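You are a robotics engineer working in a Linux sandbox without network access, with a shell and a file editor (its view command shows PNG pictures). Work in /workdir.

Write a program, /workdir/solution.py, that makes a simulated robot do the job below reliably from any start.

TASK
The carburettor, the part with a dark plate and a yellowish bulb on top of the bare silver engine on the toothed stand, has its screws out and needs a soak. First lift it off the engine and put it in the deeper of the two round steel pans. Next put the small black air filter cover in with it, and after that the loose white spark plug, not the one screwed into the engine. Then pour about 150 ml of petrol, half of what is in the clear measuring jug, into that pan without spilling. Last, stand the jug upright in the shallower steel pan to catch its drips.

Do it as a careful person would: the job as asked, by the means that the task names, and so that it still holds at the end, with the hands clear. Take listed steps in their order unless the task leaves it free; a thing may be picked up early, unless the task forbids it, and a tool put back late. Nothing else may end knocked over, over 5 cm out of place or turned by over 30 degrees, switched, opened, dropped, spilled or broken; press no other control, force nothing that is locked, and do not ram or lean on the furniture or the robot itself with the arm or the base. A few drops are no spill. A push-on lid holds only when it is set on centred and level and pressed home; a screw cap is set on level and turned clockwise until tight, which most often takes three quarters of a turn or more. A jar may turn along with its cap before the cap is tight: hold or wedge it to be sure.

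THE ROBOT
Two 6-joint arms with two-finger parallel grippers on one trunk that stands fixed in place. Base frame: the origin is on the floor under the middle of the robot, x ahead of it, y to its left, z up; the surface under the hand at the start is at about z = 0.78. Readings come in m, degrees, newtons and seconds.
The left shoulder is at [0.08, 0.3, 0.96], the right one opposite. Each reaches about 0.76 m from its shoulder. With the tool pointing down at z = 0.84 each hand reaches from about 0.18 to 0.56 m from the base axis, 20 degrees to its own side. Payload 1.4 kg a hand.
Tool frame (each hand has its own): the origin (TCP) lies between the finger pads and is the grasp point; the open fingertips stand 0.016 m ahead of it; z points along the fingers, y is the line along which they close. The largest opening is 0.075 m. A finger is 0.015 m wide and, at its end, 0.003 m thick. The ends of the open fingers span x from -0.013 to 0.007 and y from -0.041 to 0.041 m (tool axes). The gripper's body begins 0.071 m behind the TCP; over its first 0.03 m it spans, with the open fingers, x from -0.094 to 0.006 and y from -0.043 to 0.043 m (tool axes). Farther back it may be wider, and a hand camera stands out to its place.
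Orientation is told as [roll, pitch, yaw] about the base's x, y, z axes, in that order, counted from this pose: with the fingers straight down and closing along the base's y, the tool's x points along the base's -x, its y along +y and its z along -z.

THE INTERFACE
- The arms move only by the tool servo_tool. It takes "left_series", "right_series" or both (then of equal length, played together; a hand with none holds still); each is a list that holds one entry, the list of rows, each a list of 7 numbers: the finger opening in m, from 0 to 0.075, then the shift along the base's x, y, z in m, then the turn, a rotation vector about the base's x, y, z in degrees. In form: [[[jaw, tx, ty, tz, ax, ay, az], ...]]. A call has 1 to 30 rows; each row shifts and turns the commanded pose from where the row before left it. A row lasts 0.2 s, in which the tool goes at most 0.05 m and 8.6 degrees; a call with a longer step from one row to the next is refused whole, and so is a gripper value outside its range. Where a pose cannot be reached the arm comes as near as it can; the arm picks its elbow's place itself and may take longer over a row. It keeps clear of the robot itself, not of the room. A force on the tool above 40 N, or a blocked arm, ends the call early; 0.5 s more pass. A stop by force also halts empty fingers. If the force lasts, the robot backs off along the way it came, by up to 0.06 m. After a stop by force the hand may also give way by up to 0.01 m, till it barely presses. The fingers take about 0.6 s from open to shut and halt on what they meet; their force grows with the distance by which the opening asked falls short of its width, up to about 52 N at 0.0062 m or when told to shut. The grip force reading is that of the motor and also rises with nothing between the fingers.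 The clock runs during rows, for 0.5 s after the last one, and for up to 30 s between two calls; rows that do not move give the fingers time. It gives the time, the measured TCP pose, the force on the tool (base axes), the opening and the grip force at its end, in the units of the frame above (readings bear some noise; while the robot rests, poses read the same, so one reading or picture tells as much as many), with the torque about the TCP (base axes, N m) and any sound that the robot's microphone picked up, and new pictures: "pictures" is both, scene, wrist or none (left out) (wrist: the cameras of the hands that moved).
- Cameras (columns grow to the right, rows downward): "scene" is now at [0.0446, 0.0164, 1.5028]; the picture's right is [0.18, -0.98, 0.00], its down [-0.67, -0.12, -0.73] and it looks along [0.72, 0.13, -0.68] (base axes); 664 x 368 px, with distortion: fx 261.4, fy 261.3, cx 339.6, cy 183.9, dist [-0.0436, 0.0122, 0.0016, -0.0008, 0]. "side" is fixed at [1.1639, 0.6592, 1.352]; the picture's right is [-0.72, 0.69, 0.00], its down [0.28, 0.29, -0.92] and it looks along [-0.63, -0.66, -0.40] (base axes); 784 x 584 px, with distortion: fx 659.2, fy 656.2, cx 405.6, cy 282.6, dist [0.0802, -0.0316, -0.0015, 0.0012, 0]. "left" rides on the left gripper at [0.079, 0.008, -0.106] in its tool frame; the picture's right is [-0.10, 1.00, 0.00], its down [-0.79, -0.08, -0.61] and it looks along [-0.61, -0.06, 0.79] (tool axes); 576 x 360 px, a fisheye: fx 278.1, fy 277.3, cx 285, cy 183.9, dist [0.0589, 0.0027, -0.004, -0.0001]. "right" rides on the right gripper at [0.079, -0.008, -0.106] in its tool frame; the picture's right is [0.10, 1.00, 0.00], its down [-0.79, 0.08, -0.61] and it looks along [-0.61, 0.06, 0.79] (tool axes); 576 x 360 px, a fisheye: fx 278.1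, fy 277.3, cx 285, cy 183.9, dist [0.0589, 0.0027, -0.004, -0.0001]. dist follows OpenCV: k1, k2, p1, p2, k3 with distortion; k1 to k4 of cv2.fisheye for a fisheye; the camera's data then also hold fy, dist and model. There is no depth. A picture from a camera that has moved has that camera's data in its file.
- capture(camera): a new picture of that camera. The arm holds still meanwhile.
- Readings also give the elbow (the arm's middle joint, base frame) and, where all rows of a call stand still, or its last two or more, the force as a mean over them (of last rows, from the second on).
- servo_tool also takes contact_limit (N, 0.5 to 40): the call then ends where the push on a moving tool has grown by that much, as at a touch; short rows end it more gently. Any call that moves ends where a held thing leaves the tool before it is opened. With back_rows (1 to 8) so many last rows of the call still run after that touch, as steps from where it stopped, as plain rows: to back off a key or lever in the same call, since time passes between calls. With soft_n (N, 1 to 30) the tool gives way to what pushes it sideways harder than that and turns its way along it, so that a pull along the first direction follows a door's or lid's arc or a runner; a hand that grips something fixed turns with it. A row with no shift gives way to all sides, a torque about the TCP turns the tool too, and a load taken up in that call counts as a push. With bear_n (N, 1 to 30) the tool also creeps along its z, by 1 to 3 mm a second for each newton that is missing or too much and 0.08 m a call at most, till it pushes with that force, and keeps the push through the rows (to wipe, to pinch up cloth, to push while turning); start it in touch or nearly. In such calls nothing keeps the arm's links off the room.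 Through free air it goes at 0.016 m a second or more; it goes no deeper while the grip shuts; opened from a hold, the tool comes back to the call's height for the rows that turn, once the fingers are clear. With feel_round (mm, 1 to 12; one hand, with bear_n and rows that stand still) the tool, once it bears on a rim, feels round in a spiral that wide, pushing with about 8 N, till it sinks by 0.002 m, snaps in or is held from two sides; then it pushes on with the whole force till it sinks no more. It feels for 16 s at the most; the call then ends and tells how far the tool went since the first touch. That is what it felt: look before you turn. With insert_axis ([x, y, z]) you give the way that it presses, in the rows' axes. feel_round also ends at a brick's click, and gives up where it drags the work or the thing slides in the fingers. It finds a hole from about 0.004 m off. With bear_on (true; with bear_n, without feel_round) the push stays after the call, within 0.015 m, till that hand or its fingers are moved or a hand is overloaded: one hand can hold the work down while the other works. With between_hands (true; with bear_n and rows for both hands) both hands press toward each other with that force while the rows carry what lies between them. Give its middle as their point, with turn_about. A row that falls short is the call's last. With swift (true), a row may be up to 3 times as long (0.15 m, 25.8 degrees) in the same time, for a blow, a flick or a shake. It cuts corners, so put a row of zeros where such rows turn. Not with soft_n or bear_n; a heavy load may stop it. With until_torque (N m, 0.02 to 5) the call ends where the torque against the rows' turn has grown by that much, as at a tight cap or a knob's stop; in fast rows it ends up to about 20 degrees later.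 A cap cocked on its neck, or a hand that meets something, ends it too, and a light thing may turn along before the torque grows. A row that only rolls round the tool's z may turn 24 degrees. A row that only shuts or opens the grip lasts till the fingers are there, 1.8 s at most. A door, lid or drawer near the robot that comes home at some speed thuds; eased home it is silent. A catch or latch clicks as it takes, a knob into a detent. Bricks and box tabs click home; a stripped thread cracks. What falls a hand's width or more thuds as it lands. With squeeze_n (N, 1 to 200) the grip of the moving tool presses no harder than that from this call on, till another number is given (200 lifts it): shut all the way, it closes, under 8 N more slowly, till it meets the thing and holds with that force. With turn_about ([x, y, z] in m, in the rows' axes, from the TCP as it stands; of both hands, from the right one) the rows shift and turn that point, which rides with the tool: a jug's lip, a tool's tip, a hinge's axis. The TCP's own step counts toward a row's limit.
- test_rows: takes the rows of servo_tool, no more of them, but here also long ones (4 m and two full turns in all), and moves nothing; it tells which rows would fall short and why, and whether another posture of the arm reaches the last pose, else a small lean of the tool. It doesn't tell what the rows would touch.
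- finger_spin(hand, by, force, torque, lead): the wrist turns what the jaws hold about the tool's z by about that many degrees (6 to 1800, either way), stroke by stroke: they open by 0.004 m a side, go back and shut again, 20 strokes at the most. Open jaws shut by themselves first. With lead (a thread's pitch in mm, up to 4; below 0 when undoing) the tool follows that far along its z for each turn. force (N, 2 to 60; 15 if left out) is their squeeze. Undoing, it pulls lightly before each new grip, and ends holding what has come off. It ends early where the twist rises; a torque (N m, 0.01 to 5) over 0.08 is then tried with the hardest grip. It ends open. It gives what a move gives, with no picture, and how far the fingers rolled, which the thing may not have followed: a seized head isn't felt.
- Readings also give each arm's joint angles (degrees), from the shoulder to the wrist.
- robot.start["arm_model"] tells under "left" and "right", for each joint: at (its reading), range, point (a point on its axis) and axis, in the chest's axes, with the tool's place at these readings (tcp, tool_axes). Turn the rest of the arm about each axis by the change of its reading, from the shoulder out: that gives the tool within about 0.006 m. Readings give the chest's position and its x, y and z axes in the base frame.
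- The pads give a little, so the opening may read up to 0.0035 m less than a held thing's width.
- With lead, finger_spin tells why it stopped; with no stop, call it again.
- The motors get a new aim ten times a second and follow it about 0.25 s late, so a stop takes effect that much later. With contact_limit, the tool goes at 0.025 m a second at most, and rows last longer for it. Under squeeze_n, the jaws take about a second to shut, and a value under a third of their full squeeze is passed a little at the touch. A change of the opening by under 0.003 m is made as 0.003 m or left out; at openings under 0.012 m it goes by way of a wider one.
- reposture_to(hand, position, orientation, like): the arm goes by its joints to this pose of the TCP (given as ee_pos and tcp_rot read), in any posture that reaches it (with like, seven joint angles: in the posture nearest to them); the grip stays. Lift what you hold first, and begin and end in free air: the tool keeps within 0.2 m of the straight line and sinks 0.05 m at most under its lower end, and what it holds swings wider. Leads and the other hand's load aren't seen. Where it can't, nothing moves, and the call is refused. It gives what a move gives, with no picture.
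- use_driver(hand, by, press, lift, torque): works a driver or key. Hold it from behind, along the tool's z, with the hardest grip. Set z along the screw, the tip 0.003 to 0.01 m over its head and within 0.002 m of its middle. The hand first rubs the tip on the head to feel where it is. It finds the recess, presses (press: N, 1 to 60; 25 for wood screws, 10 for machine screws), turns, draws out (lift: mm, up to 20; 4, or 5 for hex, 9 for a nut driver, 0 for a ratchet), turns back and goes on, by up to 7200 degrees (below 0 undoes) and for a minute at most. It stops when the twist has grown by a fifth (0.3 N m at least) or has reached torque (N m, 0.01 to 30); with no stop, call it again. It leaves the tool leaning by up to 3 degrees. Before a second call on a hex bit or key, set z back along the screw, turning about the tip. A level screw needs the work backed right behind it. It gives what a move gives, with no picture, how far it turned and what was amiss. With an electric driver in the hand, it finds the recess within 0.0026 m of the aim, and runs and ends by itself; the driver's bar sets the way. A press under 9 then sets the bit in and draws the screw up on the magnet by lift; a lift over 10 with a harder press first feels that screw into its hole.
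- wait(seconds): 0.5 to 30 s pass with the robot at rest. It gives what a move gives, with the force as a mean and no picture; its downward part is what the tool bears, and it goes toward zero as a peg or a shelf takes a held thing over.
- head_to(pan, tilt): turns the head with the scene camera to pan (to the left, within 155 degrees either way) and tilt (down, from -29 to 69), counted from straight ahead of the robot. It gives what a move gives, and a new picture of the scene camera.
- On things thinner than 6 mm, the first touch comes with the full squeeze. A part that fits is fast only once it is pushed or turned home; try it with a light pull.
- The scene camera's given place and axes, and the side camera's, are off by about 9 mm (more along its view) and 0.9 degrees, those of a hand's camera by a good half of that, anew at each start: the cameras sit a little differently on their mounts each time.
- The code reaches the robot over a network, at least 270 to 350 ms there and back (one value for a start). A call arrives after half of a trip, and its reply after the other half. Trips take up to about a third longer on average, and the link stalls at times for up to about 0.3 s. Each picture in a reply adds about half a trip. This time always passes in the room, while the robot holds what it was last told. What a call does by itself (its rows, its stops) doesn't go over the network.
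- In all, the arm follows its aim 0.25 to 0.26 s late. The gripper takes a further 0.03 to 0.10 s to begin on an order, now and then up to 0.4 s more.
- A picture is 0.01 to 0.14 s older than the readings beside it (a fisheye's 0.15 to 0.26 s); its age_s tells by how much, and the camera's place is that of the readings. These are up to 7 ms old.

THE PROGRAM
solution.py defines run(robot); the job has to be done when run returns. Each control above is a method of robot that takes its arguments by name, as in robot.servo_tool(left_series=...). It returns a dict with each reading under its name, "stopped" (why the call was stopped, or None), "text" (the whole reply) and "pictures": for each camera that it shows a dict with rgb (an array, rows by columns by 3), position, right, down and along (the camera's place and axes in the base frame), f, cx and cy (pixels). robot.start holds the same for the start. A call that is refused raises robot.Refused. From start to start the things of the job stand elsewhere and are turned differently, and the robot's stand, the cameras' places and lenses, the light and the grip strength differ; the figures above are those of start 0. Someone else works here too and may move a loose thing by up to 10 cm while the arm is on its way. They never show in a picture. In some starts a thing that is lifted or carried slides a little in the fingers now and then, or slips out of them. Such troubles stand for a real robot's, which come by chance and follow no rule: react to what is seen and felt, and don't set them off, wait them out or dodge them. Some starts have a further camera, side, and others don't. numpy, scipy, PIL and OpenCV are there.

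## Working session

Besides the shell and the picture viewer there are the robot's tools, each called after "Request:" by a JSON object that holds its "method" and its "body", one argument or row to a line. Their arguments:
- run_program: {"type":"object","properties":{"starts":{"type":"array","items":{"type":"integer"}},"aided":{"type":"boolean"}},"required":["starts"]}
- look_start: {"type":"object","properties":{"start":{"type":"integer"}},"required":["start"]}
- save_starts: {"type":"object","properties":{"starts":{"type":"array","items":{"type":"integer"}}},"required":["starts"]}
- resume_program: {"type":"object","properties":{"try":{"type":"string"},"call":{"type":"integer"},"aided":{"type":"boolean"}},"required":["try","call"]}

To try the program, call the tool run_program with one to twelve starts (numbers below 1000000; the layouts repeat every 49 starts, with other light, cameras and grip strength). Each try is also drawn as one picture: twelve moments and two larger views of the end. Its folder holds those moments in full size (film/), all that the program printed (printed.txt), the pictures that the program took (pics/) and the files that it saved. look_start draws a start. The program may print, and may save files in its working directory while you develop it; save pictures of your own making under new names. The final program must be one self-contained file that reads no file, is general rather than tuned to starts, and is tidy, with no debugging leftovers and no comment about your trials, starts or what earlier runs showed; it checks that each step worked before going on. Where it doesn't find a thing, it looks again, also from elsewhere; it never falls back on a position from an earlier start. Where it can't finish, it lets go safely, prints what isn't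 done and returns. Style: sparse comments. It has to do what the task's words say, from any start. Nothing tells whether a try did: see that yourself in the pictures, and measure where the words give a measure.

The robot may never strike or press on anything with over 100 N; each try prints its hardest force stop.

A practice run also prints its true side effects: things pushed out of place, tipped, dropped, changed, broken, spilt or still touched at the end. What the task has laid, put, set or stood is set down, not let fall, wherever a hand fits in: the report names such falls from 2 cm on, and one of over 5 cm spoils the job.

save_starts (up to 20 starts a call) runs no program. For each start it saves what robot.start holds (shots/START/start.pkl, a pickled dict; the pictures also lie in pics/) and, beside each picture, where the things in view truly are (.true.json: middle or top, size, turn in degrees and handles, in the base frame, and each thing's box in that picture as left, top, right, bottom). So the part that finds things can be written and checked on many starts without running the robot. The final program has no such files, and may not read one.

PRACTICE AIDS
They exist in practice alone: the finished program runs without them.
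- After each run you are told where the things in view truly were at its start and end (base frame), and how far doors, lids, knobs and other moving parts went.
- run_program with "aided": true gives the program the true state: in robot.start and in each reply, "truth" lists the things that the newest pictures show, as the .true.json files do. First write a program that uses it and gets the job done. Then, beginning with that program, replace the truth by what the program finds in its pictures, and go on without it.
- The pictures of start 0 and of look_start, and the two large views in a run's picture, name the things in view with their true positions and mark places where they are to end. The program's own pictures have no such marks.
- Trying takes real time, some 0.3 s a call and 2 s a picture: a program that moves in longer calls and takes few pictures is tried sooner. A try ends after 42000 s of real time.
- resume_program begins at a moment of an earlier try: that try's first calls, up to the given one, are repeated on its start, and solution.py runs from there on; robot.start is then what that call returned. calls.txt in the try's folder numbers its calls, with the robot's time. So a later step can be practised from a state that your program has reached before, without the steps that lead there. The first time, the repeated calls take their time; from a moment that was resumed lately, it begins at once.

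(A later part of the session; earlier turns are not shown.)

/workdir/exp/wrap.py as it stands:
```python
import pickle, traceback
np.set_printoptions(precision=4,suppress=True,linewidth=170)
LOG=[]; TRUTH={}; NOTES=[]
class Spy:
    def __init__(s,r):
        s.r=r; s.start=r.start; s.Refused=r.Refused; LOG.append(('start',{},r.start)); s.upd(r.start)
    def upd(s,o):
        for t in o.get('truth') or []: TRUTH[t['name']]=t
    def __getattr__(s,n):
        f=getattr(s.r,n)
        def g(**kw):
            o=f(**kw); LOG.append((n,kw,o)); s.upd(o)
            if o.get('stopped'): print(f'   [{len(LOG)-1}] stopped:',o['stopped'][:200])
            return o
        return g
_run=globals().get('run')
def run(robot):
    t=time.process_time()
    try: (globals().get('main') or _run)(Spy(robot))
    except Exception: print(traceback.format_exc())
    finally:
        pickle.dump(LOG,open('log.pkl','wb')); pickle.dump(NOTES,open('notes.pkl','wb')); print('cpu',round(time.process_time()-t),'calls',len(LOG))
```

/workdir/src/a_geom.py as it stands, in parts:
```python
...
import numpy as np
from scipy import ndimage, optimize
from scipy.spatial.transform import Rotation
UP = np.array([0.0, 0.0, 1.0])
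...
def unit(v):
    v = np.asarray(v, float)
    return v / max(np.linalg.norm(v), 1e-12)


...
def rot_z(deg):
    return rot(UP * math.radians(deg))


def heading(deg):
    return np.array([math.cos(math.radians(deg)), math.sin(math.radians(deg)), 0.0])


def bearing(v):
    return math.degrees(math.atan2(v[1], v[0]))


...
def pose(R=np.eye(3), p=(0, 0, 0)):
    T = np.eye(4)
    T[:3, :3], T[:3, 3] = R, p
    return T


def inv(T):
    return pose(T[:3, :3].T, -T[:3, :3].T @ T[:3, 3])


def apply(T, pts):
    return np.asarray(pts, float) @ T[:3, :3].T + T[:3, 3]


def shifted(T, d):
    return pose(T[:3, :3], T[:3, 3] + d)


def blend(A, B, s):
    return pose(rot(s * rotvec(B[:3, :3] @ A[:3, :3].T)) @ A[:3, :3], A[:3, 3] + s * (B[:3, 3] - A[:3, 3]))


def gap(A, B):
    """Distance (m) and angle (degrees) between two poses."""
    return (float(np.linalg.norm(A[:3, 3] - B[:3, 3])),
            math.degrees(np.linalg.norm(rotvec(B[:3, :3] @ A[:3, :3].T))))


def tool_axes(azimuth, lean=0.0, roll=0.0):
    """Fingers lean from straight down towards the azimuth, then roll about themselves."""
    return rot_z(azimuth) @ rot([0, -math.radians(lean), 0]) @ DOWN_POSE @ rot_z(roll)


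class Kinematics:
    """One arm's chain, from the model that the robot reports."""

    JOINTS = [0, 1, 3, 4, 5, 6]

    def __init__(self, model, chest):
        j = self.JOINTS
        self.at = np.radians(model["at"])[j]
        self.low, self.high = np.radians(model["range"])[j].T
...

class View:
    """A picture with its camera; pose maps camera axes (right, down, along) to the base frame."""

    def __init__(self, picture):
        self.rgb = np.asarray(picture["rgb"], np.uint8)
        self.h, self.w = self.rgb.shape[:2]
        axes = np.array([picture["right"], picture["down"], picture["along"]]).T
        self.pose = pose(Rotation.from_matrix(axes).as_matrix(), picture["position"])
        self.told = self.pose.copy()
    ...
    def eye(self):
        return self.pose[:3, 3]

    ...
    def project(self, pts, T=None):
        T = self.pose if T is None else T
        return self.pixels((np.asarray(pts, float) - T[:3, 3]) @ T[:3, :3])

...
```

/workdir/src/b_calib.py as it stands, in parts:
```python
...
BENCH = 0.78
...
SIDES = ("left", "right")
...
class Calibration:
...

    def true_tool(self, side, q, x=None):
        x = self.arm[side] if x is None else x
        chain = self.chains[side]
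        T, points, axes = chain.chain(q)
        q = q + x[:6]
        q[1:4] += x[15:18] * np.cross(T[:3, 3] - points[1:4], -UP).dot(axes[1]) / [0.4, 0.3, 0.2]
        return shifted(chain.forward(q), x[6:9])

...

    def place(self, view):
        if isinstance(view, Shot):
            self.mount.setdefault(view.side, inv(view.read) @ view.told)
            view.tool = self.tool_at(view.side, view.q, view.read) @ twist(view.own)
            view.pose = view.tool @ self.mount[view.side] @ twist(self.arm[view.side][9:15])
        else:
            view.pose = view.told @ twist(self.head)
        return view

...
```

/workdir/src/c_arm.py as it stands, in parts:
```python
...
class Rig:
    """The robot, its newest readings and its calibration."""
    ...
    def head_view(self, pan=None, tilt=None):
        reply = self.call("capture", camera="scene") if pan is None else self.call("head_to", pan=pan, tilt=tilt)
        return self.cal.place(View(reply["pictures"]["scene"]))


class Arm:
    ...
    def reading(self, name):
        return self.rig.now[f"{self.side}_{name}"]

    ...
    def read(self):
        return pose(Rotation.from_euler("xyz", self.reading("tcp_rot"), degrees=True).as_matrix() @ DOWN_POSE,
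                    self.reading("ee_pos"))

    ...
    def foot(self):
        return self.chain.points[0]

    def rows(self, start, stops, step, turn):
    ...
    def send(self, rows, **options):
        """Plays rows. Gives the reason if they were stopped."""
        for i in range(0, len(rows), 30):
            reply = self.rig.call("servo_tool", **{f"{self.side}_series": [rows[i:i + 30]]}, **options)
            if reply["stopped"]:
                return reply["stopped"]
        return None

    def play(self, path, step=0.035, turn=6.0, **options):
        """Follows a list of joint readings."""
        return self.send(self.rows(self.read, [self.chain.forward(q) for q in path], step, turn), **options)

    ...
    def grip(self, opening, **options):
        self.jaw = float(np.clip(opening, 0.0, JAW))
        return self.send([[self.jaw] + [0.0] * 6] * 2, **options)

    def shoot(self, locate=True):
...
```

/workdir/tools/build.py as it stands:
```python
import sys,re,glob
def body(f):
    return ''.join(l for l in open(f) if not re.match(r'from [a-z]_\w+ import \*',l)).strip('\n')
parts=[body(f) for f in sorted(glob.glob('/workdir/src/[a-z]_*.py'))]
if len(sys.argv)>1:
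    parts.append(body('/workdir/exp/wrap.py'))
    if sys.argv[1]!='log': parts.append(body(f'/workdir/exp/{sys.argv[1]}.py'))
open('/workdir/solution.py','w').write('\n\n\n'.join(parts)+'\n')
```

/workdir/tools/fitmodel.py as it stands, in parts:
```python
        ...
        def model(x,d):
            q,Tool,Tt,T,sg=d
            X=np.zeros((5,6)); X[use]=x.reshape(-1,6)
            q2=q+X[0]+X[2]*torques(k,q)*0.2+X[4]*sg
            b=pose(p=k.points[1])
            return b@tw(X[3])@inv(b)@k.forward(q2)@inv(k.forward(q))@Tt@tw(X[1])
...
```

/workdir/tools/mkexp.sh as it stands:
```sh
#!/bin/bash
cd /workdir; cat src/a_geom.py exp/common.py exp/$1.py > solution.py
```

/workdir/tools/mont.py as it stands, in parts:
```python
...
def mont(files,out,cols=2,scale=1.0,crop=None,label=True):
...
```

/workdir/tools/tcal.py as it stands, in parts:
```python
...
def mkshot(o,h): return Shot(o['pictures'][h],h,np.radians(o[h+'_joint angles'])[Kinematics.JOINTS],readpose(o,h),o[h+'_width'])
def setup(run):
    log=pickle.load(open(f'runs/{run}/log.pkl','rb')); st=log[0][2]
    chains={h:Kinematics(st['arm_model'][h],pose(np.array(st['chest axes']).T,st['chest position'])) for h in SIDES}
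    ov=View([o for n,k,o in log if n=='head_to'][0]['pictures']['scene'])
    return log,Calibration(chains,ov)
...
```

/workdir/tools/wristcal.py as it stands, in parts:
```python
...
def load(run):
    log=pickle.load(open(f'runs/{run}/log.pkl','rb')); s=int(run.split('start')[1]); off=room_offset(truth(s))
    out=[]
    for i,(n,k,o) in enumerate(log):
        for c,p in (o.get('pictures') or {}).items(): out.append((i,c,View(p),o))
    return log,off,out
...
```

```bash
cd /workdir; python3 - <<'E'
s=open('src/a_geom.py').read()
i=s.index('class Kinematics'); j=s.index('class View')
new='''def turns(axis, angles):
    """Rotations about one axis by an array of angles."""
    x, y, z = axis
    K = np.array([[0, -z, y], [z, 0, -x], [-y, x, 0]])
    angles = np.asarray(angles)[..., None, None]
    return np.eye(3) + np.sin(angles) * K + (1 - np.cos(angles)) * (K @ K)


def angle_about(axis, a, b):
    return np.arctan2(np.cross(a, b) @ axis, b @ a - (a @ axis) * (b @ axis))


class Kinematics:
    """One arm's chain, from the model that the robot reports. Takes single values or arrays of them."""

    JOINTS = [0, 1, 3, 4, 5, 6]

    def __init__(self, model, chest):
        j = self.JOINTS
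        self.at = np.radians(model["at"])[j]
        self.low, self.high = np.radians(model["range"])[j].T
        self.points = apply(chest, np.array(model["point"])[j])
        self.axes = np.array([unit(a) for a in np.array(model["axis"])[j] @ chest[:3, :3].T])
        axes = Rotation.from_matrix(np.array(model["tool_axes"]).T).as_matrix()
        self.home = chest @ pose(axes, model["tcp"])
        wrist = self.points[4] + self.axes[4] * ((self.points[5] - self.points[4]) @ self.axes[4])
        self.points[4] = wrist
        self.wrist = apply(inv(self.home), wrist)
        self.out = np.cross(self.axes[1], UP)
        links = np.diff(self.points[1:5], axis=0)
        self.lengths = np.hypot(links @ self.out, links[:, 2])
        self.slopes = np.arctan2(links @ self.out, links[:, 2])

    def frames(self, q):
        """The tool's pose, and each joint's place and the turn of the link after it."""
        q = np.asarray(q, float)
        R, t = np.eye(3), np.zeros(q.shape[:-1] + (3,))
        points, links = [], []
        for i in range(6):
            points.append(R @ self.points[i] + t)
            R = R @ turns(self.axes[i], q[..., i] - self.at[i])
            links.append(R)
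            t = points[i] - R @ self.points[i]
        T = np.zeros(q.shape[:-1] + (4, 4))
        T[..., :3, :3], T[..., :3, 3], T[..., 3, 3] = R @ self.home[:3, :3], R @ self.home[:3, 3] + t, 1
        return T, points, links

    def forward(self, q):
        return self.frames(q)[0]

    def solve(self, T):
        """Joint angles with the elbow up; NaN where the arm is too short."""
        R = T[..., :3, :3]
        wrist = R @ self.wrist + T[..., :3, 3] - self.points[0]
        swing = angle_about(self.axes[0], self.out, wrist)
        back = turns(self.axes[0], -swing)
        wrist = (back @ wrist[..., None])[..., 0] + self.points[0] - self.points[1]
        R = back @ R
        hand = np.arctan2(R[..., 2] @ self.out, R[..., 2, 2]) % (2 * np.pi)
        a, b, c = self.lengths
        r, z = wrist @ self.out - c * np.sin(hand), wrist[..., 2] - c * np.cos(hand)
        with np.errstate(invalid="ignore"):
            bend = np.arccos((r * r + z * z - a * a - b * b) / (2 * a * b))
        upper = np.arctan2(r, z) - np.arctan2(b * np.sin(bend), a + b * np.cos(bend))
        pitch = np.stack([upper, upper + bend, hand], -1) - self.slopes % (2 * np.pi)
        pitch[..., 0] = (pitch[..., 0] + np.pi) % (2 * np.pi) - np.pi
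        R = turns(self.axes[1], -pitch[..., 2]) @ R
        yaw = angle_about(self.axes[4], self.home[:3, 2], R[..., 2])
        roll = angle_about(self.axes[5], self.home[:3, 0], (turns(self.axes[4], -yaw) @ R)[..., 0])
        return self.at + np.stack([swing, pitch[..., 0], pitch[..., 1] - pitch[..., 0],
                                   pitch[..., 2] - pitch[..., 1], yaw, roll], -1)

    def room(self, q):
        """Degrees left to the nearest joint limit, the stretched elbow counting as one."""
        bend = q[..., 2] - self.at[2] + self.slopes[1] - self.slopes[0]
        left = np.minimum(np.minimum(q - self.low, self.high - q).min(-1), bend - math.radians(14))
        return np.degrees(np.nan_to_num(left, nan=-1.0))


'''
open('src/a_geom.py','w').write(s[:i]+new+s[j:])
s=open('src/b_calib.py').read()
i=s.index('    def true_tool'); j=s.index('    def place(')
new='''    def slip(self, side, q, x):
        """How far each joint truly stands from its reading."""
        chain = self.chains[side]
        T, points, links = chain.frames(q)
        out = links[0] @ chain.out
        slip = np.zeros(np.shape(q)) + x[:6]
        for k, arm in enumerate((0.4, 0.3, 0.2)):
            slip[..., k + 1] += x[15 + k] * ((T[..., :3, 3] - points[k + 1]) * out).sum(-1) / arm
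        return slip

    def true_frames(self, side, q, x=None):
        x = self.arm[side] if x is None else x
        T, points, links = self.chains[side].frames(q + self.slip(side, q, x))
        T[..., :3, 3] += x[6:9]
        return T, [p + x[6:9] for p in points], links

    def true_tool(self, side, q, x=None):
        return self.true_frames(side, q, x)[0]

    def tool_at(self, side, q, read):
        return self.true_tool(side, q) @ inv(self.chains[side].forward(q)) @ read

    def joints_for(self, side, T):
        """Joint readings at which the tool truly stands at T."""
        T, x = np.array(T), self.arm[side]
        T[..., :3, 3] -= x[6:9]
        q = self.chains[side].solve(T)
        return q - self.slip(side, q - x[:6], x)

'''
open('src/b_calib.py','w').write(s[:i]+new+s[j:])
E
cat > tools/tik.py <<'E'
from tcal import *
log,c=setup('005_start0')
for h in SIDES:
    k=c.chains[h]; rng=np.random.default_rng(0)
    q=rng.uniform(np.radians([-80,-30,30,-80,10,-115]),np.radians([80,80,150,88,170,115]),(2000,6))
    T=k.forward(q); t=time.time(); q2=k.solve(T); print(time.time()-t)
    e=np.abs(q2-q).max(1); print(h,np.nanpercentile(np.degrees(e),[50,80,90,99]),np.isnan(e).sum(),np.nanpercentile(np.abs(k.forward(q2)-T)[:,:3,3].max(1),[50,99]), k.lengths,np.degrees(k.slopes),k.wrist)
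    print(np.degrees(k.solve(k.home)))
last={}
for i,(n,kw,o) in enumerate(log):
    for t in o.get('truth') or []:
        if t['name'] in('carburettor','air filter cover'):
            v=(t['centre'],t['yaw'])
            if last.get(t['name'],(0,v))[1]!=v: print(i,n,t['name'],last[t['name']],v,o.get('left_ee_pos'))
            last[t['name']]=(i,v)
print(pickle.load(open('runs/005_start0/notes.pkl','rb')))
for i in list(range(10,26))+list(range(70,82)): print(i,log[i][0],log[i][2].get('left_ee_pos'),log[i][2].get('left_tcp_rot'),len(log[i][2].get('truth') or []))
E
python3 tools/tik.py
```

```text
0.0011568069458007812
left [  0.0767   0.0946   0.1086 360.0563] 0 [0.0001 0.0002] [0.264  0.2522 0.074 ] [  26.3323  105.243  -179.236 ] [-0.044   0.     -0.1663]
[ 0.2623 26.3477 92.6541 61.8922 89.61   -0.2482]
0.0010883808135986328
right [  0.0361   0.0418   0.0466 359.9753] 0 [0.0001 0.0001] [0.2639 0.2523 0.0741] [  26.6526  106.251  -179.36  ] [-0.044   0.0001 -0.1663]
[ 0.262  26.6418 93.392  60.5365 90.38   -0.2282]
18 servo_tool air filter cover (17, ([0.556, 0.428, 0.793], 12.0)) ([0.484, 0.418, 0.793], 15.0) [0.5095, 0.4147, 0.874]
23 servo_tool carburettor (22, ([0.562, 0.174, 1.049], -125.0)) ([0.563, 0.174, 1.049], -127.0) [0.4256, 0.3087, 0.8544]
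[('air filter cover', 17), ('air filter cover', 19), ('new spark plug', 22), ('new spark plug', 24), ('jaw', 36), ('jaw', 64), ('measuring jug', 84), ('measuring jug', 86), ('measuring jug', 88), ('measuring jug', 90), ('measuring jug', 92), ('steel wash tin', 95)]
10 servo_tool [0.4329, 0.4966, 0.9673] [-13.3, -13.6, 63.5] 15
11 capture None None 15
12 servo_tool [0.4329, 0.4967, 0.9673] [-13.3, -13.6, 63.5] 15
13 capture None None 15
14 servo_tool [0.4329, 0.4967, 0.9673] [-13.3, -13.6, 63.5] 16
15 capture None None 16
16 servo_tool [0.5363, 0.4489, 0.8802] [-3.9, -33.3, -42.4] 16
17 capture None None 16
18 servo_tool [0.5095, 0.4147, 0.874] [0.4, -36.3, 13.8] 16
19 capture None None 16
20 servo_tool [0.3611, 0.3604, 0.9511] [0.3, 3.2, 0.9] 16
21 servo_tool [0.4269, 0.2873, 0.8696] [1.1, -2.4, -3.2] 16
22 capture None None 16
23 servo_tool [0.4256, 0.3087, 0.8544] [7.0, 4.0, 57.1] 16
24 capture None None 16
25 servo_tool [0.4203, 0.3788, 0.8757] [1.7, 4.3, 15.8] 16
70 servo_tool [0.4661, 0.4986, 0.8055] [0.3, -27.6, 15.3] 15
71 servo_tool [0.4659, 0.4981, 0.8018] [0.3, -27.6, 15.3] 15
72 servo_tool [0.4658, 0.4986, 0.8001] [0.3, -27.6, 15.4] 15
73 servo_tool [0.4663, 0.4985, 0.7977] [0.3, -27.7, 15.3] 14
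74 servo_tool [0.4663, 0.4983, 0.7941] [0.3, -27.5, 15.3] 13
75 servo_tool [0.4673, 0.4993, 0.7915] [0.3, -27.7, 15.3] 13
76 servo_tool [0.4675, 0.499, 0.7914] [0.4, -27.7, 15.3] 13
77 servo_tool [0.4674, 0.4992, 0.7912] [0.4, -27.7, 15.3] 13
78 servo_tool [0.4675, 0.4991, 0.791] [0.4, -27.8, 15.3] 13
79 servo_tool [0.4572, 0.4937, 0.8917] [-0.2, -25.3, 15.6] 16
80 servo_tool [0.4573, 0.4939, 0.8934] [-0.2, -25.2, 15.6] 16
81 servo_tool [0.3705, 0.3651, 1.1771] [0.0, -42.3, 1.0] 16
```

```bash
cd /workdir; cat > src/d_plan.py <<'E'
from c_arm import *


def hand_balls(opening):
    """The gripper and its camera as balls (x, y, z, radius) in tool axes."""
    balls = []
    for s in (-1, 1):
        balls += [(x, s * (opening / 2 + r), z, r) for x, z, r in (
            (0.005, 0.014, 0.002), (-0.001, 0.014, 0.002), (0.004, 0.003, 0.003), (-0.009, 0.002, 0.003),
            (0.002, -0.009, 0.005), (-0.016, -0.012, 0.005), (0.0, -0.023, 0.008), (-0.024, -0.027, 0.008),
            (-0.003, -0.041, 0.012), (-0.033, -0.043, 0.011), (-0.005, -0.060, 0.015), (-0.035, -0.060, 0.015),
            (-0.062, -0.064, 0.014))]
    balls += [(x, y, -0.086, 0.018) for x in (-0.010, -0.044, -0.078) for y in (-0.028, 0.0, 0.028)]
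    balls += [(-0.044, 0, z, 0.035) for z in (-0.115, -0.145, -0.175)]
    balls += [(0.0, 0, -0.132, 0.014), (0.025, 0, -0.130, 0.012), (0.05, 0, -0.127, 0.012), (0.082, 0, -0.116, 0.025)]
    return np.array(balls)


def arm_balls(arm, q, opening=None, held=None):
    """Centres and radii of the balls of the hand, the arm and a held thing, for an array of joint readings."""
    T, points, links = arm.cal.true_frames(arm.side, q)
    balls = hand_balls(arm.jaw if opening is None else opening)
    if held is not None:
        balls = np.vstack([balls, np.c_[held, np.zeros(len(held))]])
    centres = balls[:, :3] @ np.swapaxes(T[:, :3, :3], 1, 2) + T[:, None, :3, 3]
    outward = links[3] @ (arm.chain.axes[4] * np.sign(arm.chain.axes[4] @ arm.chain.out))
    elbow, bend, wrist = points[2:5]
    rest = [wrist + 0.045 * outward, bend + 0.02 * outward] + [bend + s * (elbow - bend) for s in np.linspace(0, 1, 6)]
    radii = np.r_[balls[:, 3], 0.042, 0.045, 0.047, 0.04, 0.04, 0.04, 0.045, 0.055]
    return np.concatenate([centres, np.stack(rest, 1)], 1), radii
E
cat > tools/tball.py <<'E'
from tcal import *
from d_plan import *
M,mok,poses=pickle.load(open('map.pkl','rb'))
class FakeArm: pass
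def fake(c,h,jaw=0.075):
    a=FakeArm(); a.cal=c; a.side=h; a.chain=c.chains[h]; a.jaw=jaw; a.foot=a.chain.points[0]; a.held=None; return a
if __name__=='__main__':
  ims=[]
  for run,s in(('004_start0',0),('004_start27',27)):
    log,c=setup(run)
    for h in SIDES: c.shots[h]=[mkshot(o,h) for n,k,o in log[1:] if h in (o.get('pictures') or {})][:8]
    c.solve(); pickle.dump((c.head,c.arm),open(f'runs/{run}/cal.pkl','wb'))
    for cam,h in(('side','right'),('scene','right' if s==0 else 'left')):
        st=log[0][2]; v=View(st['pictures'][cam]); v.pose=poses[s,cam]
        if cam=='scene': c.place(v)
        a=fake(c,h); C,r=arm_balls(a,np.radians([st[h+'_joint angles']])[:,Kinematics.JOINTS]); px=v.project(C[0]); k=3 if cam=='side' else 4.5
        im=cv2.resize((255*(v.rgb[...,::-1]/255)**0.6).astype(np.uint8),None,fx=k,fy=k,interpolation=cv2.INTER_CUBIC)
        for p,rr,cc in zip(px,r,C[0]): cv2.circle(im,tuple(((p+.5)*k).astype(int)),int(rr*v.f[0]/((cc-v.eye)@v.pose[:3,2])*k),(0,255,0),1)
        m=((px[:42].mean(0))*k).astype(int); ims.append(im[max(0,m[1]-380):m[1]+170,max(0,m[0]-250):m[0]+250])
  mont(ims,'v/a.png',2)
E
python3 tools/tball.py
```

```text
(no output)
```

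View /workdir/v/a.png

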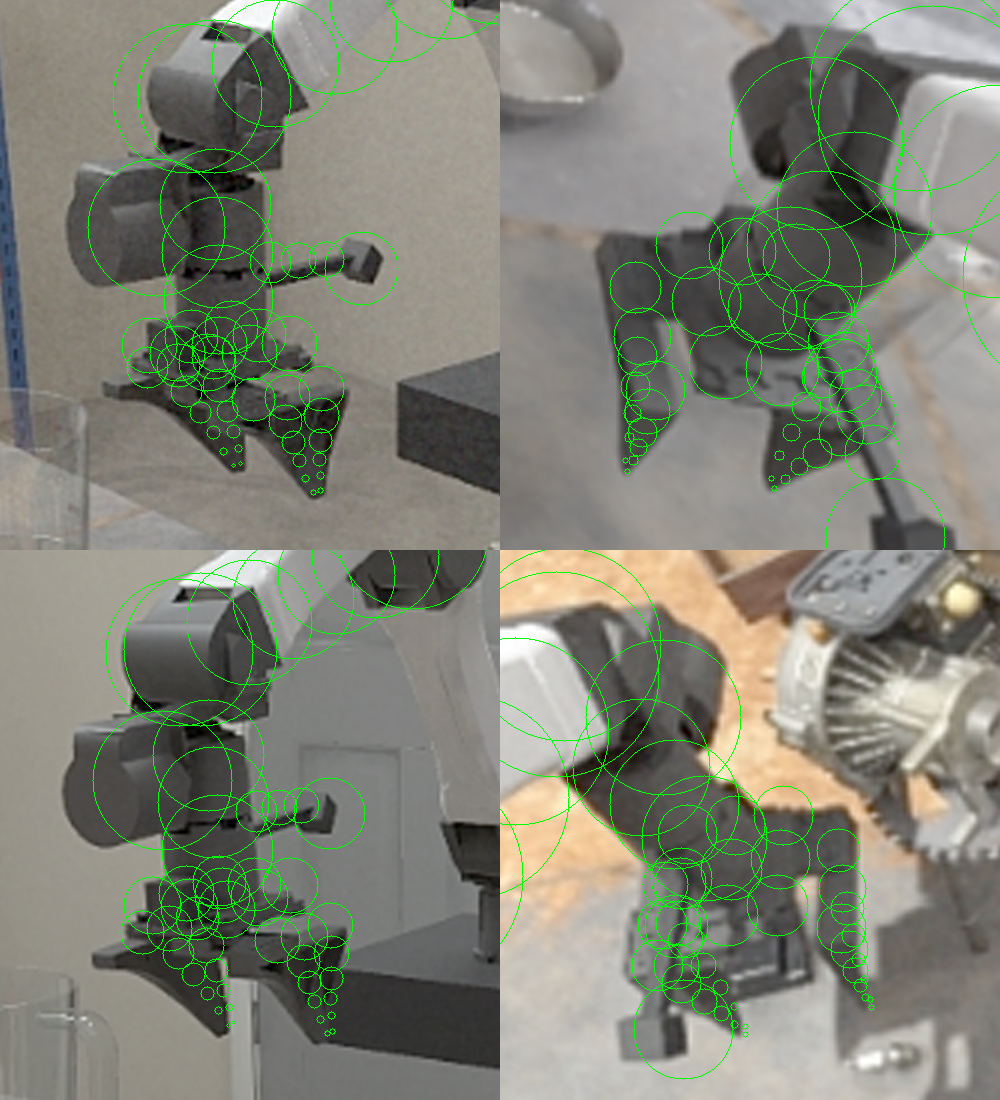

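```bash
cd /workdir; cat > src/d_plan.py <<'E'
from c_arm import *


def hand_balls(opening):
    """The gripper and its camera as balls (x, y, z, radius) in tool axes."""
    balls = []
    for s in (-1, 1):
        balls += [(x, s * (opening / 2 + r), z, r) for x, z, r in (
            (0.005, 0.014, 0.002), (-0.001, 0.014, 0.002), (0.004, 0.003, 0.003), (-0.009, 0.002, 0.003),
            (0.002, -0.009, 0.005), (-0.018, -0.012, 0.005), (0.0, -0.023, 0.008), (-0.030, -0.028, 0.007),
            (-0.003, -0.041, 0.012), (-0.025, -0.046, 0.011), (-0.050, -0.048, 0.009), (-0.005, -0.060, 0.015),
            (-0.035, -0.062, 0.014), (-0.062, -0.063, 0.013), (-0.085, -0.064, 0.012))]
    balls += [(x, y, -0.084, 0.018) for x in (-0.010, -0.044, -0.078) for y in (-0.028, 0.0, 0.028)]
    balls += [(-0.044, 0, z, 0.035) for z in (-0.115, -0.145, -0.175)]
    balls += [(x, 0, -0.114, 0.011) for x in (0.0, 0.02, 0.04, 0.06)] + [(0.085, 0, -0.114, 0.022)]
    return np.array(balls)


def arm_balls(arm, q, opening=None, held=None):
    """Centres and radii of the balls of the hand, a held thing and the arm, for an array of joint readings."""
    T, points, links = arm.cal.true_frames(arm.side, q)
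    balls = hand_balls(arm.jaw if opening is None else opening)
    if held is not None:
        balls = np.vstack([balls, np.c_[held, np.zeros(len(held))]])
    centres = balls[:, :3] @ np.swapaxes(T[:, :3, :3], 1, 2) + T[:, None, :3, 3]
    outward = links[3] @ (arm.chain.axes[4] * np.sign(arm.chain.axes[4] @ arm.chain.out))
    elbow, bend, wrist = points[2:5]
    rest = [wrist + 0.06 * outward, bend + 0.02 * outward] + [bend + s * (elbow - bend) for s in np.linspace(0, 1, 6)]
    radii = np.r_[balls[:, 3], 0.043, 0.043, 0.047, 0.04, 0.04, 0.04, 0.045, 0.055]
    return np.concatenate([centres, np.stack(rest, 1)], 1), radii


def box_distance(p, low, high):
    d = np.maximum(np.asarray(low) - p, p - np.asarray(high))
    return np.linalg.norm(np.maximum(d, 0), axis=-1) + np.minimum(d.max(-1), 0)


def solid_distance(solid, p):
    """Signed distance from points to a box, a drum or a flared wall about z."""
    kind, a, b = solid[:3]
    if kind == "box":
        return box_distance(p, a, b)
    p = np.stack([np.hypot(p[..., 0], p[..., 1]), p[..., 2]], -1)
    if kind == "drum":
        return box_distance(p, (-a, b[0]), (a, b[1]))
    p, run = p - a, np.subtract(b, a)
    return np.linalg.norm(p - np.clip(p @ run / (run @ run), 0, 1)[..., None] * run, axis=-1) - solid[3]


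class World:
    """What the arms must keep clear of: each entry is a pose and solids in that pose's axes."""

    def __init__(self):
        self.things = {
            "bench": (np.eye(4), [("box", (0.15, -2, 0), (3, 2, BENCH))]),
            "trunk": (np.eye(4), [("box", (-0.2, -0.42, 0.7), (0.12, 0.42, 0.9)), ("drum", 0.04, (0.8, 1.6))])}

    def distance(self, points, skip=()):
        best = np.full(points.shape[:-1], 1.0)
        for name, (T, solids) in self.things.items():
            if name not in skip:
                local = apply(inv(T), points)
                for solid in solids:
                    best = np.minimum(best, solid_distance(solid, local))
        return best

    def clearance(self, arm, q, opening=None, held=None, skip=()):
        """Least gap for each row of joint readings; -1 where they are out of range."""
        q = np.atleast_2d(q)
        ok = arm.chain.room(q) > 0
        gaps = np.full(len(q), -1.0)
        if ok.any():
            centres, radii = arm_balls(arm, q[ok], opening, arm.held if held is None else held)
            gaps[ok] = (self.distance(centres, skip) - radii).min(1)
        return gaps

    def route(self, arm, goal, margin=0.03):
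        """Joint readings that lead the arm to the goal round the things, or None."""
        start = np.clip(arm.q, arm.chain.low + 0.01, arm.chain.high - 0.01)
        weights = np.array([0.5, 0.5, 0.4, 0.25, 0.2, 0.12])
        ends = np.array([start, goal])
        end_gaps = np.minimum(self.clearance(arm, ends), margin) - 0.002

        def leg(a, b):
            n = max(1, math.ceil(np.linalg.norm((b - a) * weights) / 0.02))
            return a + (b - a) * np.arange(1, n + 1)[:, None] / n

        def free(qs):
            near = np.linalg.norm((qs[:, None] - ends) * weights, axis=-1)
            return self.clearance(arm, qs) >= np.minimum((end_gaps + 0.15 * near).min(1), margin)

        if free(leg(start, goal)).all():
            return leg(start, goal)
        rng = np.random.default_rng(0)
        for count in (60, 200):
            centres = start + (goal - start) * rng.choice([0, 0, 0.3, 0.5, 0.7, 1, 1], 4 * count)[:, None]
            spread = rng.normal(size=centres.shape) * rng.uniform(0.05, 0.45, (len(centres), 1))
            nodes = centres + spread - np.abs(spread[:, 1:2]) * [0, 0.6, 0.4, 0, 0, 0]
            nodes = np.vstack([ends, nodes[free(nodes) & (arm.chain.room(nodes) > 4)][:count]])
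            cost = np.linalg.norm((nodes[:, None] - nodes) * weights, axis=-1) + 0.03
            known = set()
            for _ in range(400):
                before = csgraph.dijkstra(cost, indices=0, return_predecessors=True)[1]
                if before[1] < 0:
                    break
                stops = [1]
                while stops[0]:
                    stops.insert(0, before[stops[0]])
                for a, b in zip(stops, stops[1:]):
                    if (a, b) not in known and not free(leg(nodes[a], nodes[b])).all():
                        cost[a, b] = cost[b, a] = 0
                        break
                    known.add((a, b))
                else:
                    legs = [leg(nodes[a], nodes[b]) for a, b in zip(stops, stops[1:])]
                    return np.vstack([np.vstack([qs, qs[-1:]]) for qs in legs])[:-1]
        return None

    def travel(self, arm, T, margin=0.03):
        path = self.route(arm, arm.cal.joints_for(arm.side, T), margin)
        return path is not None and not arm.play(path)


def aimed(point, far, azimuth, lean, roll=0.0):
    """The tool's pose from which its camera sees the point just past the fingertips."""
    R = tool_axes(azimuth, lean, roll)
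    return pose(R, point - R @ (np.array([0.08, 0, -0.106]) + far * np.array([-0.28, 0, 0.96])))


def line(A, B, step=0.012, turn=3.0):
    far, angle = gap(A, B)
    n = max(1, math.ceil(max(far / step, angle / turn)))
    return np.array([blend(A, B, (i + 1) / n) for i in range(n)])
E
sed -i 's/^from scipy import ndimage, optimize/from scipy import ndimage, optimize\nfrom scipy.sparse import csgraph/' src/a_geom.py
cat > exp/e3.py <<'E'
def aided_world():
    w=World(); P=lambda n,z=None: pose(rot_z(TRUTH[n]['yaw']),TRUTH[n]['centre'][:2]+[BENCH])
    w.things['engine']=(P('carburettor'),[('box',(-0.062,-0.105,0.14),(0.07,0.075,0.27)),('box',(-0.04,-0.055,0.25),(0.05,0.055,0.29)),('box',(0,0,0.17),(0.03,0.11,0.205)),('drum',0.12,(0,0.145)),('box',(-0.15,-0.04,0.15),(-0.05,0.08,0.25))])
    for n,r,hh in(('steel wash tin',0.085,0.06),('screw dish',0.078,0.042),('measuring jug',0.11,0.147),('air filter cover',0.055,0.03),('new spark plug',0.025,0.02)):
        if n in TRUTH: w.things[n]=(P(n),[('drum',r,(0,hh))])
    return w
SURVEY=[(25,0.42,0.99,0,8,0),(35,0.47,0.97,10,8,70),(20,0.50,1.03,0,28,-10),(30,0.38,1.0,-25,12,-70),(45,0.44,0.94,-15,0,30),(22,0.40,1.02,25,18,40),(28,0.42,0.97,-10,20,-45),(15,0.36,0.98,0,35,0)]
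def main(robot):
    g=Rig(robot); w=aided_world()
    for a,sg in((g.left,1),(g.right,-1)):
        a.send(a.rows(a.read,[shifted(a.read,[-0.01,0,max(0.03,1.01-a.read[2,3])])],0.035,6))
        print(w.travel(a,pose(tool_axes(sg*60,10),[0.2,sg*0.52,1.03])))
    g.cal.overview=g.head_view(0,52); w=aided_world()
    def go(a,T,m=0.03):
        q=g.cal.joints_for(a.side,T)
        if a.chain.room(q)<2 or w.clearance(a,q)[0]<m: return False
        return w.travel(a,T)
    for a,sg in((g.left,1),(g.right,-1)):
        for az,r,z,daz,lean,roll in SURVEY:
            if sg<0: az-=25
            for dz,dl in((0,0),(0,6),(0.03,12),(0.06,20)):
                if go(a,pose(tool_axes(sg*(az+daz),lean+dl,sg*roll),np.r_[a.foot[:2],z+dz]+heading(sg*az)*r),0.045):
                    g.cal.shots[a.side].append(a.shoot(False)); NOTES.append(('survey',len(LOG)-1)); break
    print(g.cal.solve())
    a=g.left; C=lambda n: np.array(TRUTH[n]['centre'])
    def views(a,n,L,up=0):
        k=0
        for d,daz,lean,roll in L:
            p=C(n)+UP*up; az0=bearing(p-a.foot)
            if go(a,aimed(p,d,az0+daz,lean,roll),0.02): a.shoot(False); NOTES.append((n,len(LOG)-1)); k+=1
        print(n,k,len(L))
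    views(a,'air filter cover',[(0.22,0,0,0),(0.18,0,-12,0),(0.2,0,15,0),(0.18,0,0,60),(0.18,0,0,-60),(0.18,0,0,100),(0.18,0,0,-100),(0.18,-90,25,0),(0.18,-60,35,0),(0.18,60,30,0),(0.2,0,40,0),(0.18,0,-20,0)])
    views(a,'new spark plug',[(0.2,0,-12,0),(0.18,0,5,0),(0.18,0,-5,-60),(0.18,20,20,0)])
    for j in(0.04,0.012,0.075): a.grip(j); a.shoot(False); NOTES.append(('jaw',len(LOG)-1))
    views(a,'carburettor',[(0.2,-15,40,0),(0.17,-15,45,0),(0.18,-45,45,0),(0.18,25,45,0),(0.18,0,38,60),(0.18,0,38,-60),(0.2,0,30,0),(0.18,0,45,100),(0.18,0,45,-100),(0.18,0,62,0)],0.02)
    go(a,pose(tool_axes(60,10),[0.2,0.52,1.03]))
    a=g.right
    views(a,'measuring jug',[(0.3,0,0,0),(0.3,0,15,0),(0.3,0,35,0),(0.3,35,35,0),(0.3,-35,35,0),(0.3,0,10,80),(0.3,0,10,-80),(0.26,0,50,0),(0.26,0,60,0),(0.26,-50,55,0),(0.26,40,55,0)])
    views(a,'steel wash tin',[(0.24,0,-8,0),(0.27,0,20,0),(0.24,0,0,-70),(0.24,0,45,0)])
    views(a,'screw dish',[(0.27,0,15,0),(0.24,0,35,0),(0.27,0,25,-50),(0.24,0,50,0)])
E
python3 tools/build.py e3
```

```text
(no output)
```

Request:
{"method": "run_program", "body": {
  "starts": [1,9,30],
  "aided": true
}}

```text
start 1: the program ran to its end; ended at 314 s after 110 calls; force stops 0; side effects: none; picture: runs/006_start1/film.png
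truly, at the start (base frame, m): carburettor middle [0.462, 0.124, 1.049], turned -125.0 degrees; steel wash tin middle [0.325, -0.183, 0.809], turned -19.0 degrees; air filter cover middle [0.42, 0.426, 0.793], turned 168.0 degrees; new spark plug middle [0.3, 0.234, 0.789], turned -90.0 degrees; measuring jug middle [0.501, -0.484, 0.852], turned -32.0 degrees; screw dish middle [0.71, -0.244, 0.801], turned 180.0 degrees; sprocket engine stand middle [0.457, 0.115, 0.85], turned -90.0 degrees; starter cup middle [0.441, 0.137, 0.982], turned to 0.0 degrees (shut 0.0, open 360.0); bare engine middle [0.456, 0.13, 0.985], turned -125.0 degrees; stop switch wire middle [0.539, 0.187, 0.992]; choke lever middle [0.433, 0.148, 1.059], turned to 0.0 degrees (shut 0.0, open 40.0); intake block middle [0.467, 0.109, 1.021], turned -125.0 degrees; primer bulb middle [0.449, 0.083, 1.046], slid to -0.0 (shut 0.0, open 0.006); spark plug middle [0.521, 0.063, 0.97], turned -125.0 degrees; throttle lever middle [0.481, 0.088, 1.046], turned to -0.0 degrees (shut 0.0, open 60.0); oily cotton rag middle [0.562, -0.688, 0.794]
truly, at the end (base frame, m): carburettor middle [0.462, 0.124, 1.049], turned -125.0 degrees; steel wash tin middle [0.325, -0.183, 0.809], turned -19.0 degrees; air filter cover middle [0.42, 0.426, 0.793], turned 168.0 degrees; new spark plug middle [0.3, 0.234, 0.789], turned -90.0 degrees; measuring jug middle [0.501, -0.484, 0.852], turned -32.0 degrees; screw dish middle [0.71, -0.244, 0.801], turned 180.0 degrees; green grease tin middle [0.911, -0.11, 0.871], turned -75.0 degrees; tin lid middle [0.919, -0.107, 0.875], turned -75.0 degrees; glue tube middle [0.94, -0.151, 0.853], turned 104.0 degrees; short green screwdriver middle [0.935, -0.118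, 0.882], turned 100.0 degrees; spark plug middle [0.521, 0.063, 0.97], turned -125.0 degrees; sealant tube middle [0.94, -0.09, 0.853], turned -89.0 degrees; wire brush middle [0.952, -0.111, 0.861], turned 83.0 degrees; spark plug socket middle [0.97, -0.116, 0.861], turned 83.0 degrees; dark wooden block middle [0.966, -0.087, 0.818], turned -65.0 degrees; cleaning brush middle [0.924, -0.011, 0.831], turned -26.0 degrees
truly, parts that move: starter cup turns from 0 (shut) to 360 (open) degrees: 0 at the start, 0 to 0 on the way, 0 at the end; choke lever turns from 0 (shut) to 40 (open) degrees: 0 at the start, 0 to 0 on the way, 0 at the end; primer bulb slides from 0 (shut) to 6 (open) mm: -0 at the start, -0 to -0 on the way, -0 at the end; throttle lever turns from 0 (shut) to 60 (open) degrees: -0 at the start, -0 to -0 on the way, -0 at the end; toolbox hasp turns from 186 (shut) to 0 (open) degrees: -0 at the start, -0 to -0 on the way, -0 at the end
True
True
{'left': 8, 'right': 8}
air filter cover 10 12
new spark plug 0 4
carburettor 7 10
measuring jug 6 11
steel wash tin 3 4
screw dish 2 4
cpu 14 calls 111

start 9: the program ran to its end; ended at 270 s after 102 calls; force stops 0; side effects: none; picture: runs/006_start9/film.png
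truly, at the start (base frame, m): carburettor middle [0.512, 0.174, 1.049], turned -125.0 degrees; steel wash tin middle [0.416, -0.138, 0.809], turned 0.0 degrees; air filter cover middle [0.393, 0.407, 0.793], turned 39.0 degrees; new spark plug middle [0.35, 0.284, 0.789], turned -90.0 degrees; measuring jug middle [0.516, -0.391, 0.852], turned 116.0 degrees; screw dish middle [0.714, -0.262, 0.801], turned 73.0 degrees; starter cup middle [0.491, 0.187, 0.982], turned to 0.0 degrees (shut 0.0, open 360.0); sprocket engine stand middle [0.507, 0.165, 0.85], turned -90.0 degrees; bare engine middle [0.506, 0.18, 0.985], turned -125.0 degrees; choke lever middle [0.483, 0.198, 1.059], turned to 0.0 degrees (shut 0.0, open 40.0); intake block middle [0.517, 0.159, 1.021], turned -125.0 degrees; primer bulb middle [0.499, 0.133, 1.046], slid to -0.0 (shut 0.0, open 0.006); stop switch wire middle [0.589, 0.237, 0.992]; throttle lever middle [0.531, 0.138, 1.046], turned to -0.0 degrees (shut 0.0, open 60.0); spark plug middle [0.571, 0.113, 0.97], turned -125.0 degrees; oily cotton rag middle [0.612, -0.638, 0.794]
truly, at the end (base frame, m): carburettor middle [0.512, 0.174, 1.049], turned -125.0 degrees; steel wash tin middle [0.416, -0.138, 0.809], turned 0.0 degrees; air filter cover middle [0.393, 0.407, 0.793], turned 39.0 degrees; new spark plug middle [0.35, 0.284, 0.789], turned -90.0 degrees; measuring jug middle [0.516, -0.391, 0.852], turned 116.0 degrees; screw dish middle [0.714, -0.262, 0.801], turned 73.0 degrees; spark plug middle [0.571, 0.113, 0.97], turned -125.0 degrees; sprocket engine stand middle [0.507, 0.165, 0.85], turned -90.0 degrees; primer bulb middle [0.499, 0.133, 1.046], slid to -0.0 (shut 0.0, open 0.006); throttle lever middle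 [0.531, 0.138, 1.046], turned to -0.0 degrees (shut 0.0, open 60.0); intake block middle [0.517, 0.159, 1.021], turned -125.0 degrees; bare engine middle [0.506, 0.18, 0.985], turned -125.0 degrees; starter cup middle [0.491, 0.187, 0.982], turned to 0.0 degrees (shut 0.0, open 360.0); choke lever middle [0.483, 0.198, 1.059], turned to 0.0 degrees (shut 0.0, open 40.0)
truly, parts that move: starter cup turns from 0 (shut) to 360 (open) degrees: 0 at the start, 0 to 0 on the way, 0 at the end; choke lever turns from 0 (shut) to 40 (open) degrees: 0 at the start, 0 to 0 on the way, 0 at the end; primer bulb slides from 0 (shut) to 6 (open) mm: -0 at the start, -0 to -0 on the way, -0 at the end; throttle lever turns from 0 (shut) to 60 (open) degrees: -0 at the start, -0 to -0 on the way, -0 at the end; toolbox hasp turns from 186 (shut) to 0 (open) degrees: -0 at the start, -0 to -0 on the way, -0 at the end
True
True
{'left': 8, 'right': 8}
air filter cover 9 12
new spark plug 0 4
carburettor 7 10
measuring jug 6 11
steel wash tin 3 4
screw dish 0 4
cpu 13 calls 103

start 30: the program ran to its end; ended at 279 s after 104 calls; force stops 0; side effects: none; picture: runs/006_start30/film.png
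truly, at the start (base frame, m): carburettor middle [0.512, 0.174, 1.049], turned -125.0 degrees; steel wash tin middle [0.384, -0.079, 0.809], turned -83.0 degrees; air filter cover middle [0.355, 0.402, 0.793], turned -128.0 degrees; new spark plug middle [0.35, 0.284, 0.789], turned -90.0 degrees; measuring jug middle [0.466, -0.3, 0.852], turned 89.0 degrees; screw dish middle [0.705, -0.267, 0.801], turned 33.0 degrees; starter cup middle [0.491, 0.187, 0.982], turned to 0.0 degrees (shut 0.0, open 360.0); sprocket engine stand middle [0.507, 0.165, 0.85], turned -90.0 degrees; bare engine middle [0.506, 0.18, 0.985], turned -125.0 degrees; choke lever middle [0.483, 0.198, 1.059], turned to 0.0 degrees (shut 0.0, open 40.0); intake block middle [0.517, 0.159, 1.021], turned -125.0 degrees; primer bulb middle [0.499, 0.133, 1.046], slid to -0.0 (shut 0.0, open 0.006); stop switch wire middle [0.589, 0.237, 0.992]; throttle lever middle [0.531, 0.138, 1.046], turned to -0.0 degrees (shut 0.0, open 60.0); spark plug middle [0.571, 0.113, 0.97], turned -125.0 degrees
truly, at the end (base frame, m): carburettor middle [0.512, 0.174, 1.049], turned -125.0 degrees; steel wash tin middle [0.384, -0.079, 0.809], turned -83.0 degrees; air filter cover middle [0.355, 0.402, 0.793], turned -128.0 degrees; new spark plug middle [0.35, 0.284, 0.789], turned -90.0 degrees; measuring jug middle [0.466, -0.3, 0.852], turned 89.0 degrees; screw dish middle [0.705, -0.267, 0.801], turned 33.0 degrees; sprocket engine stand middle [0.507, 0.165, 0.85], turned -90.0 degrees; primer bulb middle [0.499, 0.133, 1.046], slid to -0.0 (shut 0.0, open 0.006); spark plug middle [0.571, 0.113, 0.97], turned -125.0 degrees; starter cup middle [0.491, 0.187, 0.982], turned to 0.0 degrees (shut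 0.0, open 360.0); intake block middle [0.517, 0.159, 1.021], turned -125.0 degrees; bare engine middle [0.506, 0.18, 0.985], turned -125.0 degrees; throttle lever middle [0.531, 0.138, 1.046], turned to -0.0 degrees (shut 0.0, open 60.0); choke lever middle [0.483, 0.198, 1.059], turned to 0.0 degrees (shut 0.0, open 40.0)
truly, parts that move: starter cup turns from 0 (shut) to 360 (open) degrees: 0 at the start, 0 to 0 on the way, 0 at the end; choke lever turns from 0 (shut) to 40 (open) degrees: 0 at the start, 0 to 0 on the way, 0 at the end; primer bulb slides from 0 (shut) to 6 (open) mm: -0 at the start, -0 to -0 on the way, -0 at the end; throttle lever turns from 0 (shut) to 60 (open) degrees: -0 at the start, -0 to -0 on the way, -0 at the end
True
True
{'left': 8, 'right': 8}
air filter cover 11 12
new spark plug 0 4
carburettor 6 10
measuring jug 6 11
steel wash tin 3 4
screw dish 0 4
cpu 14 calls 105
```

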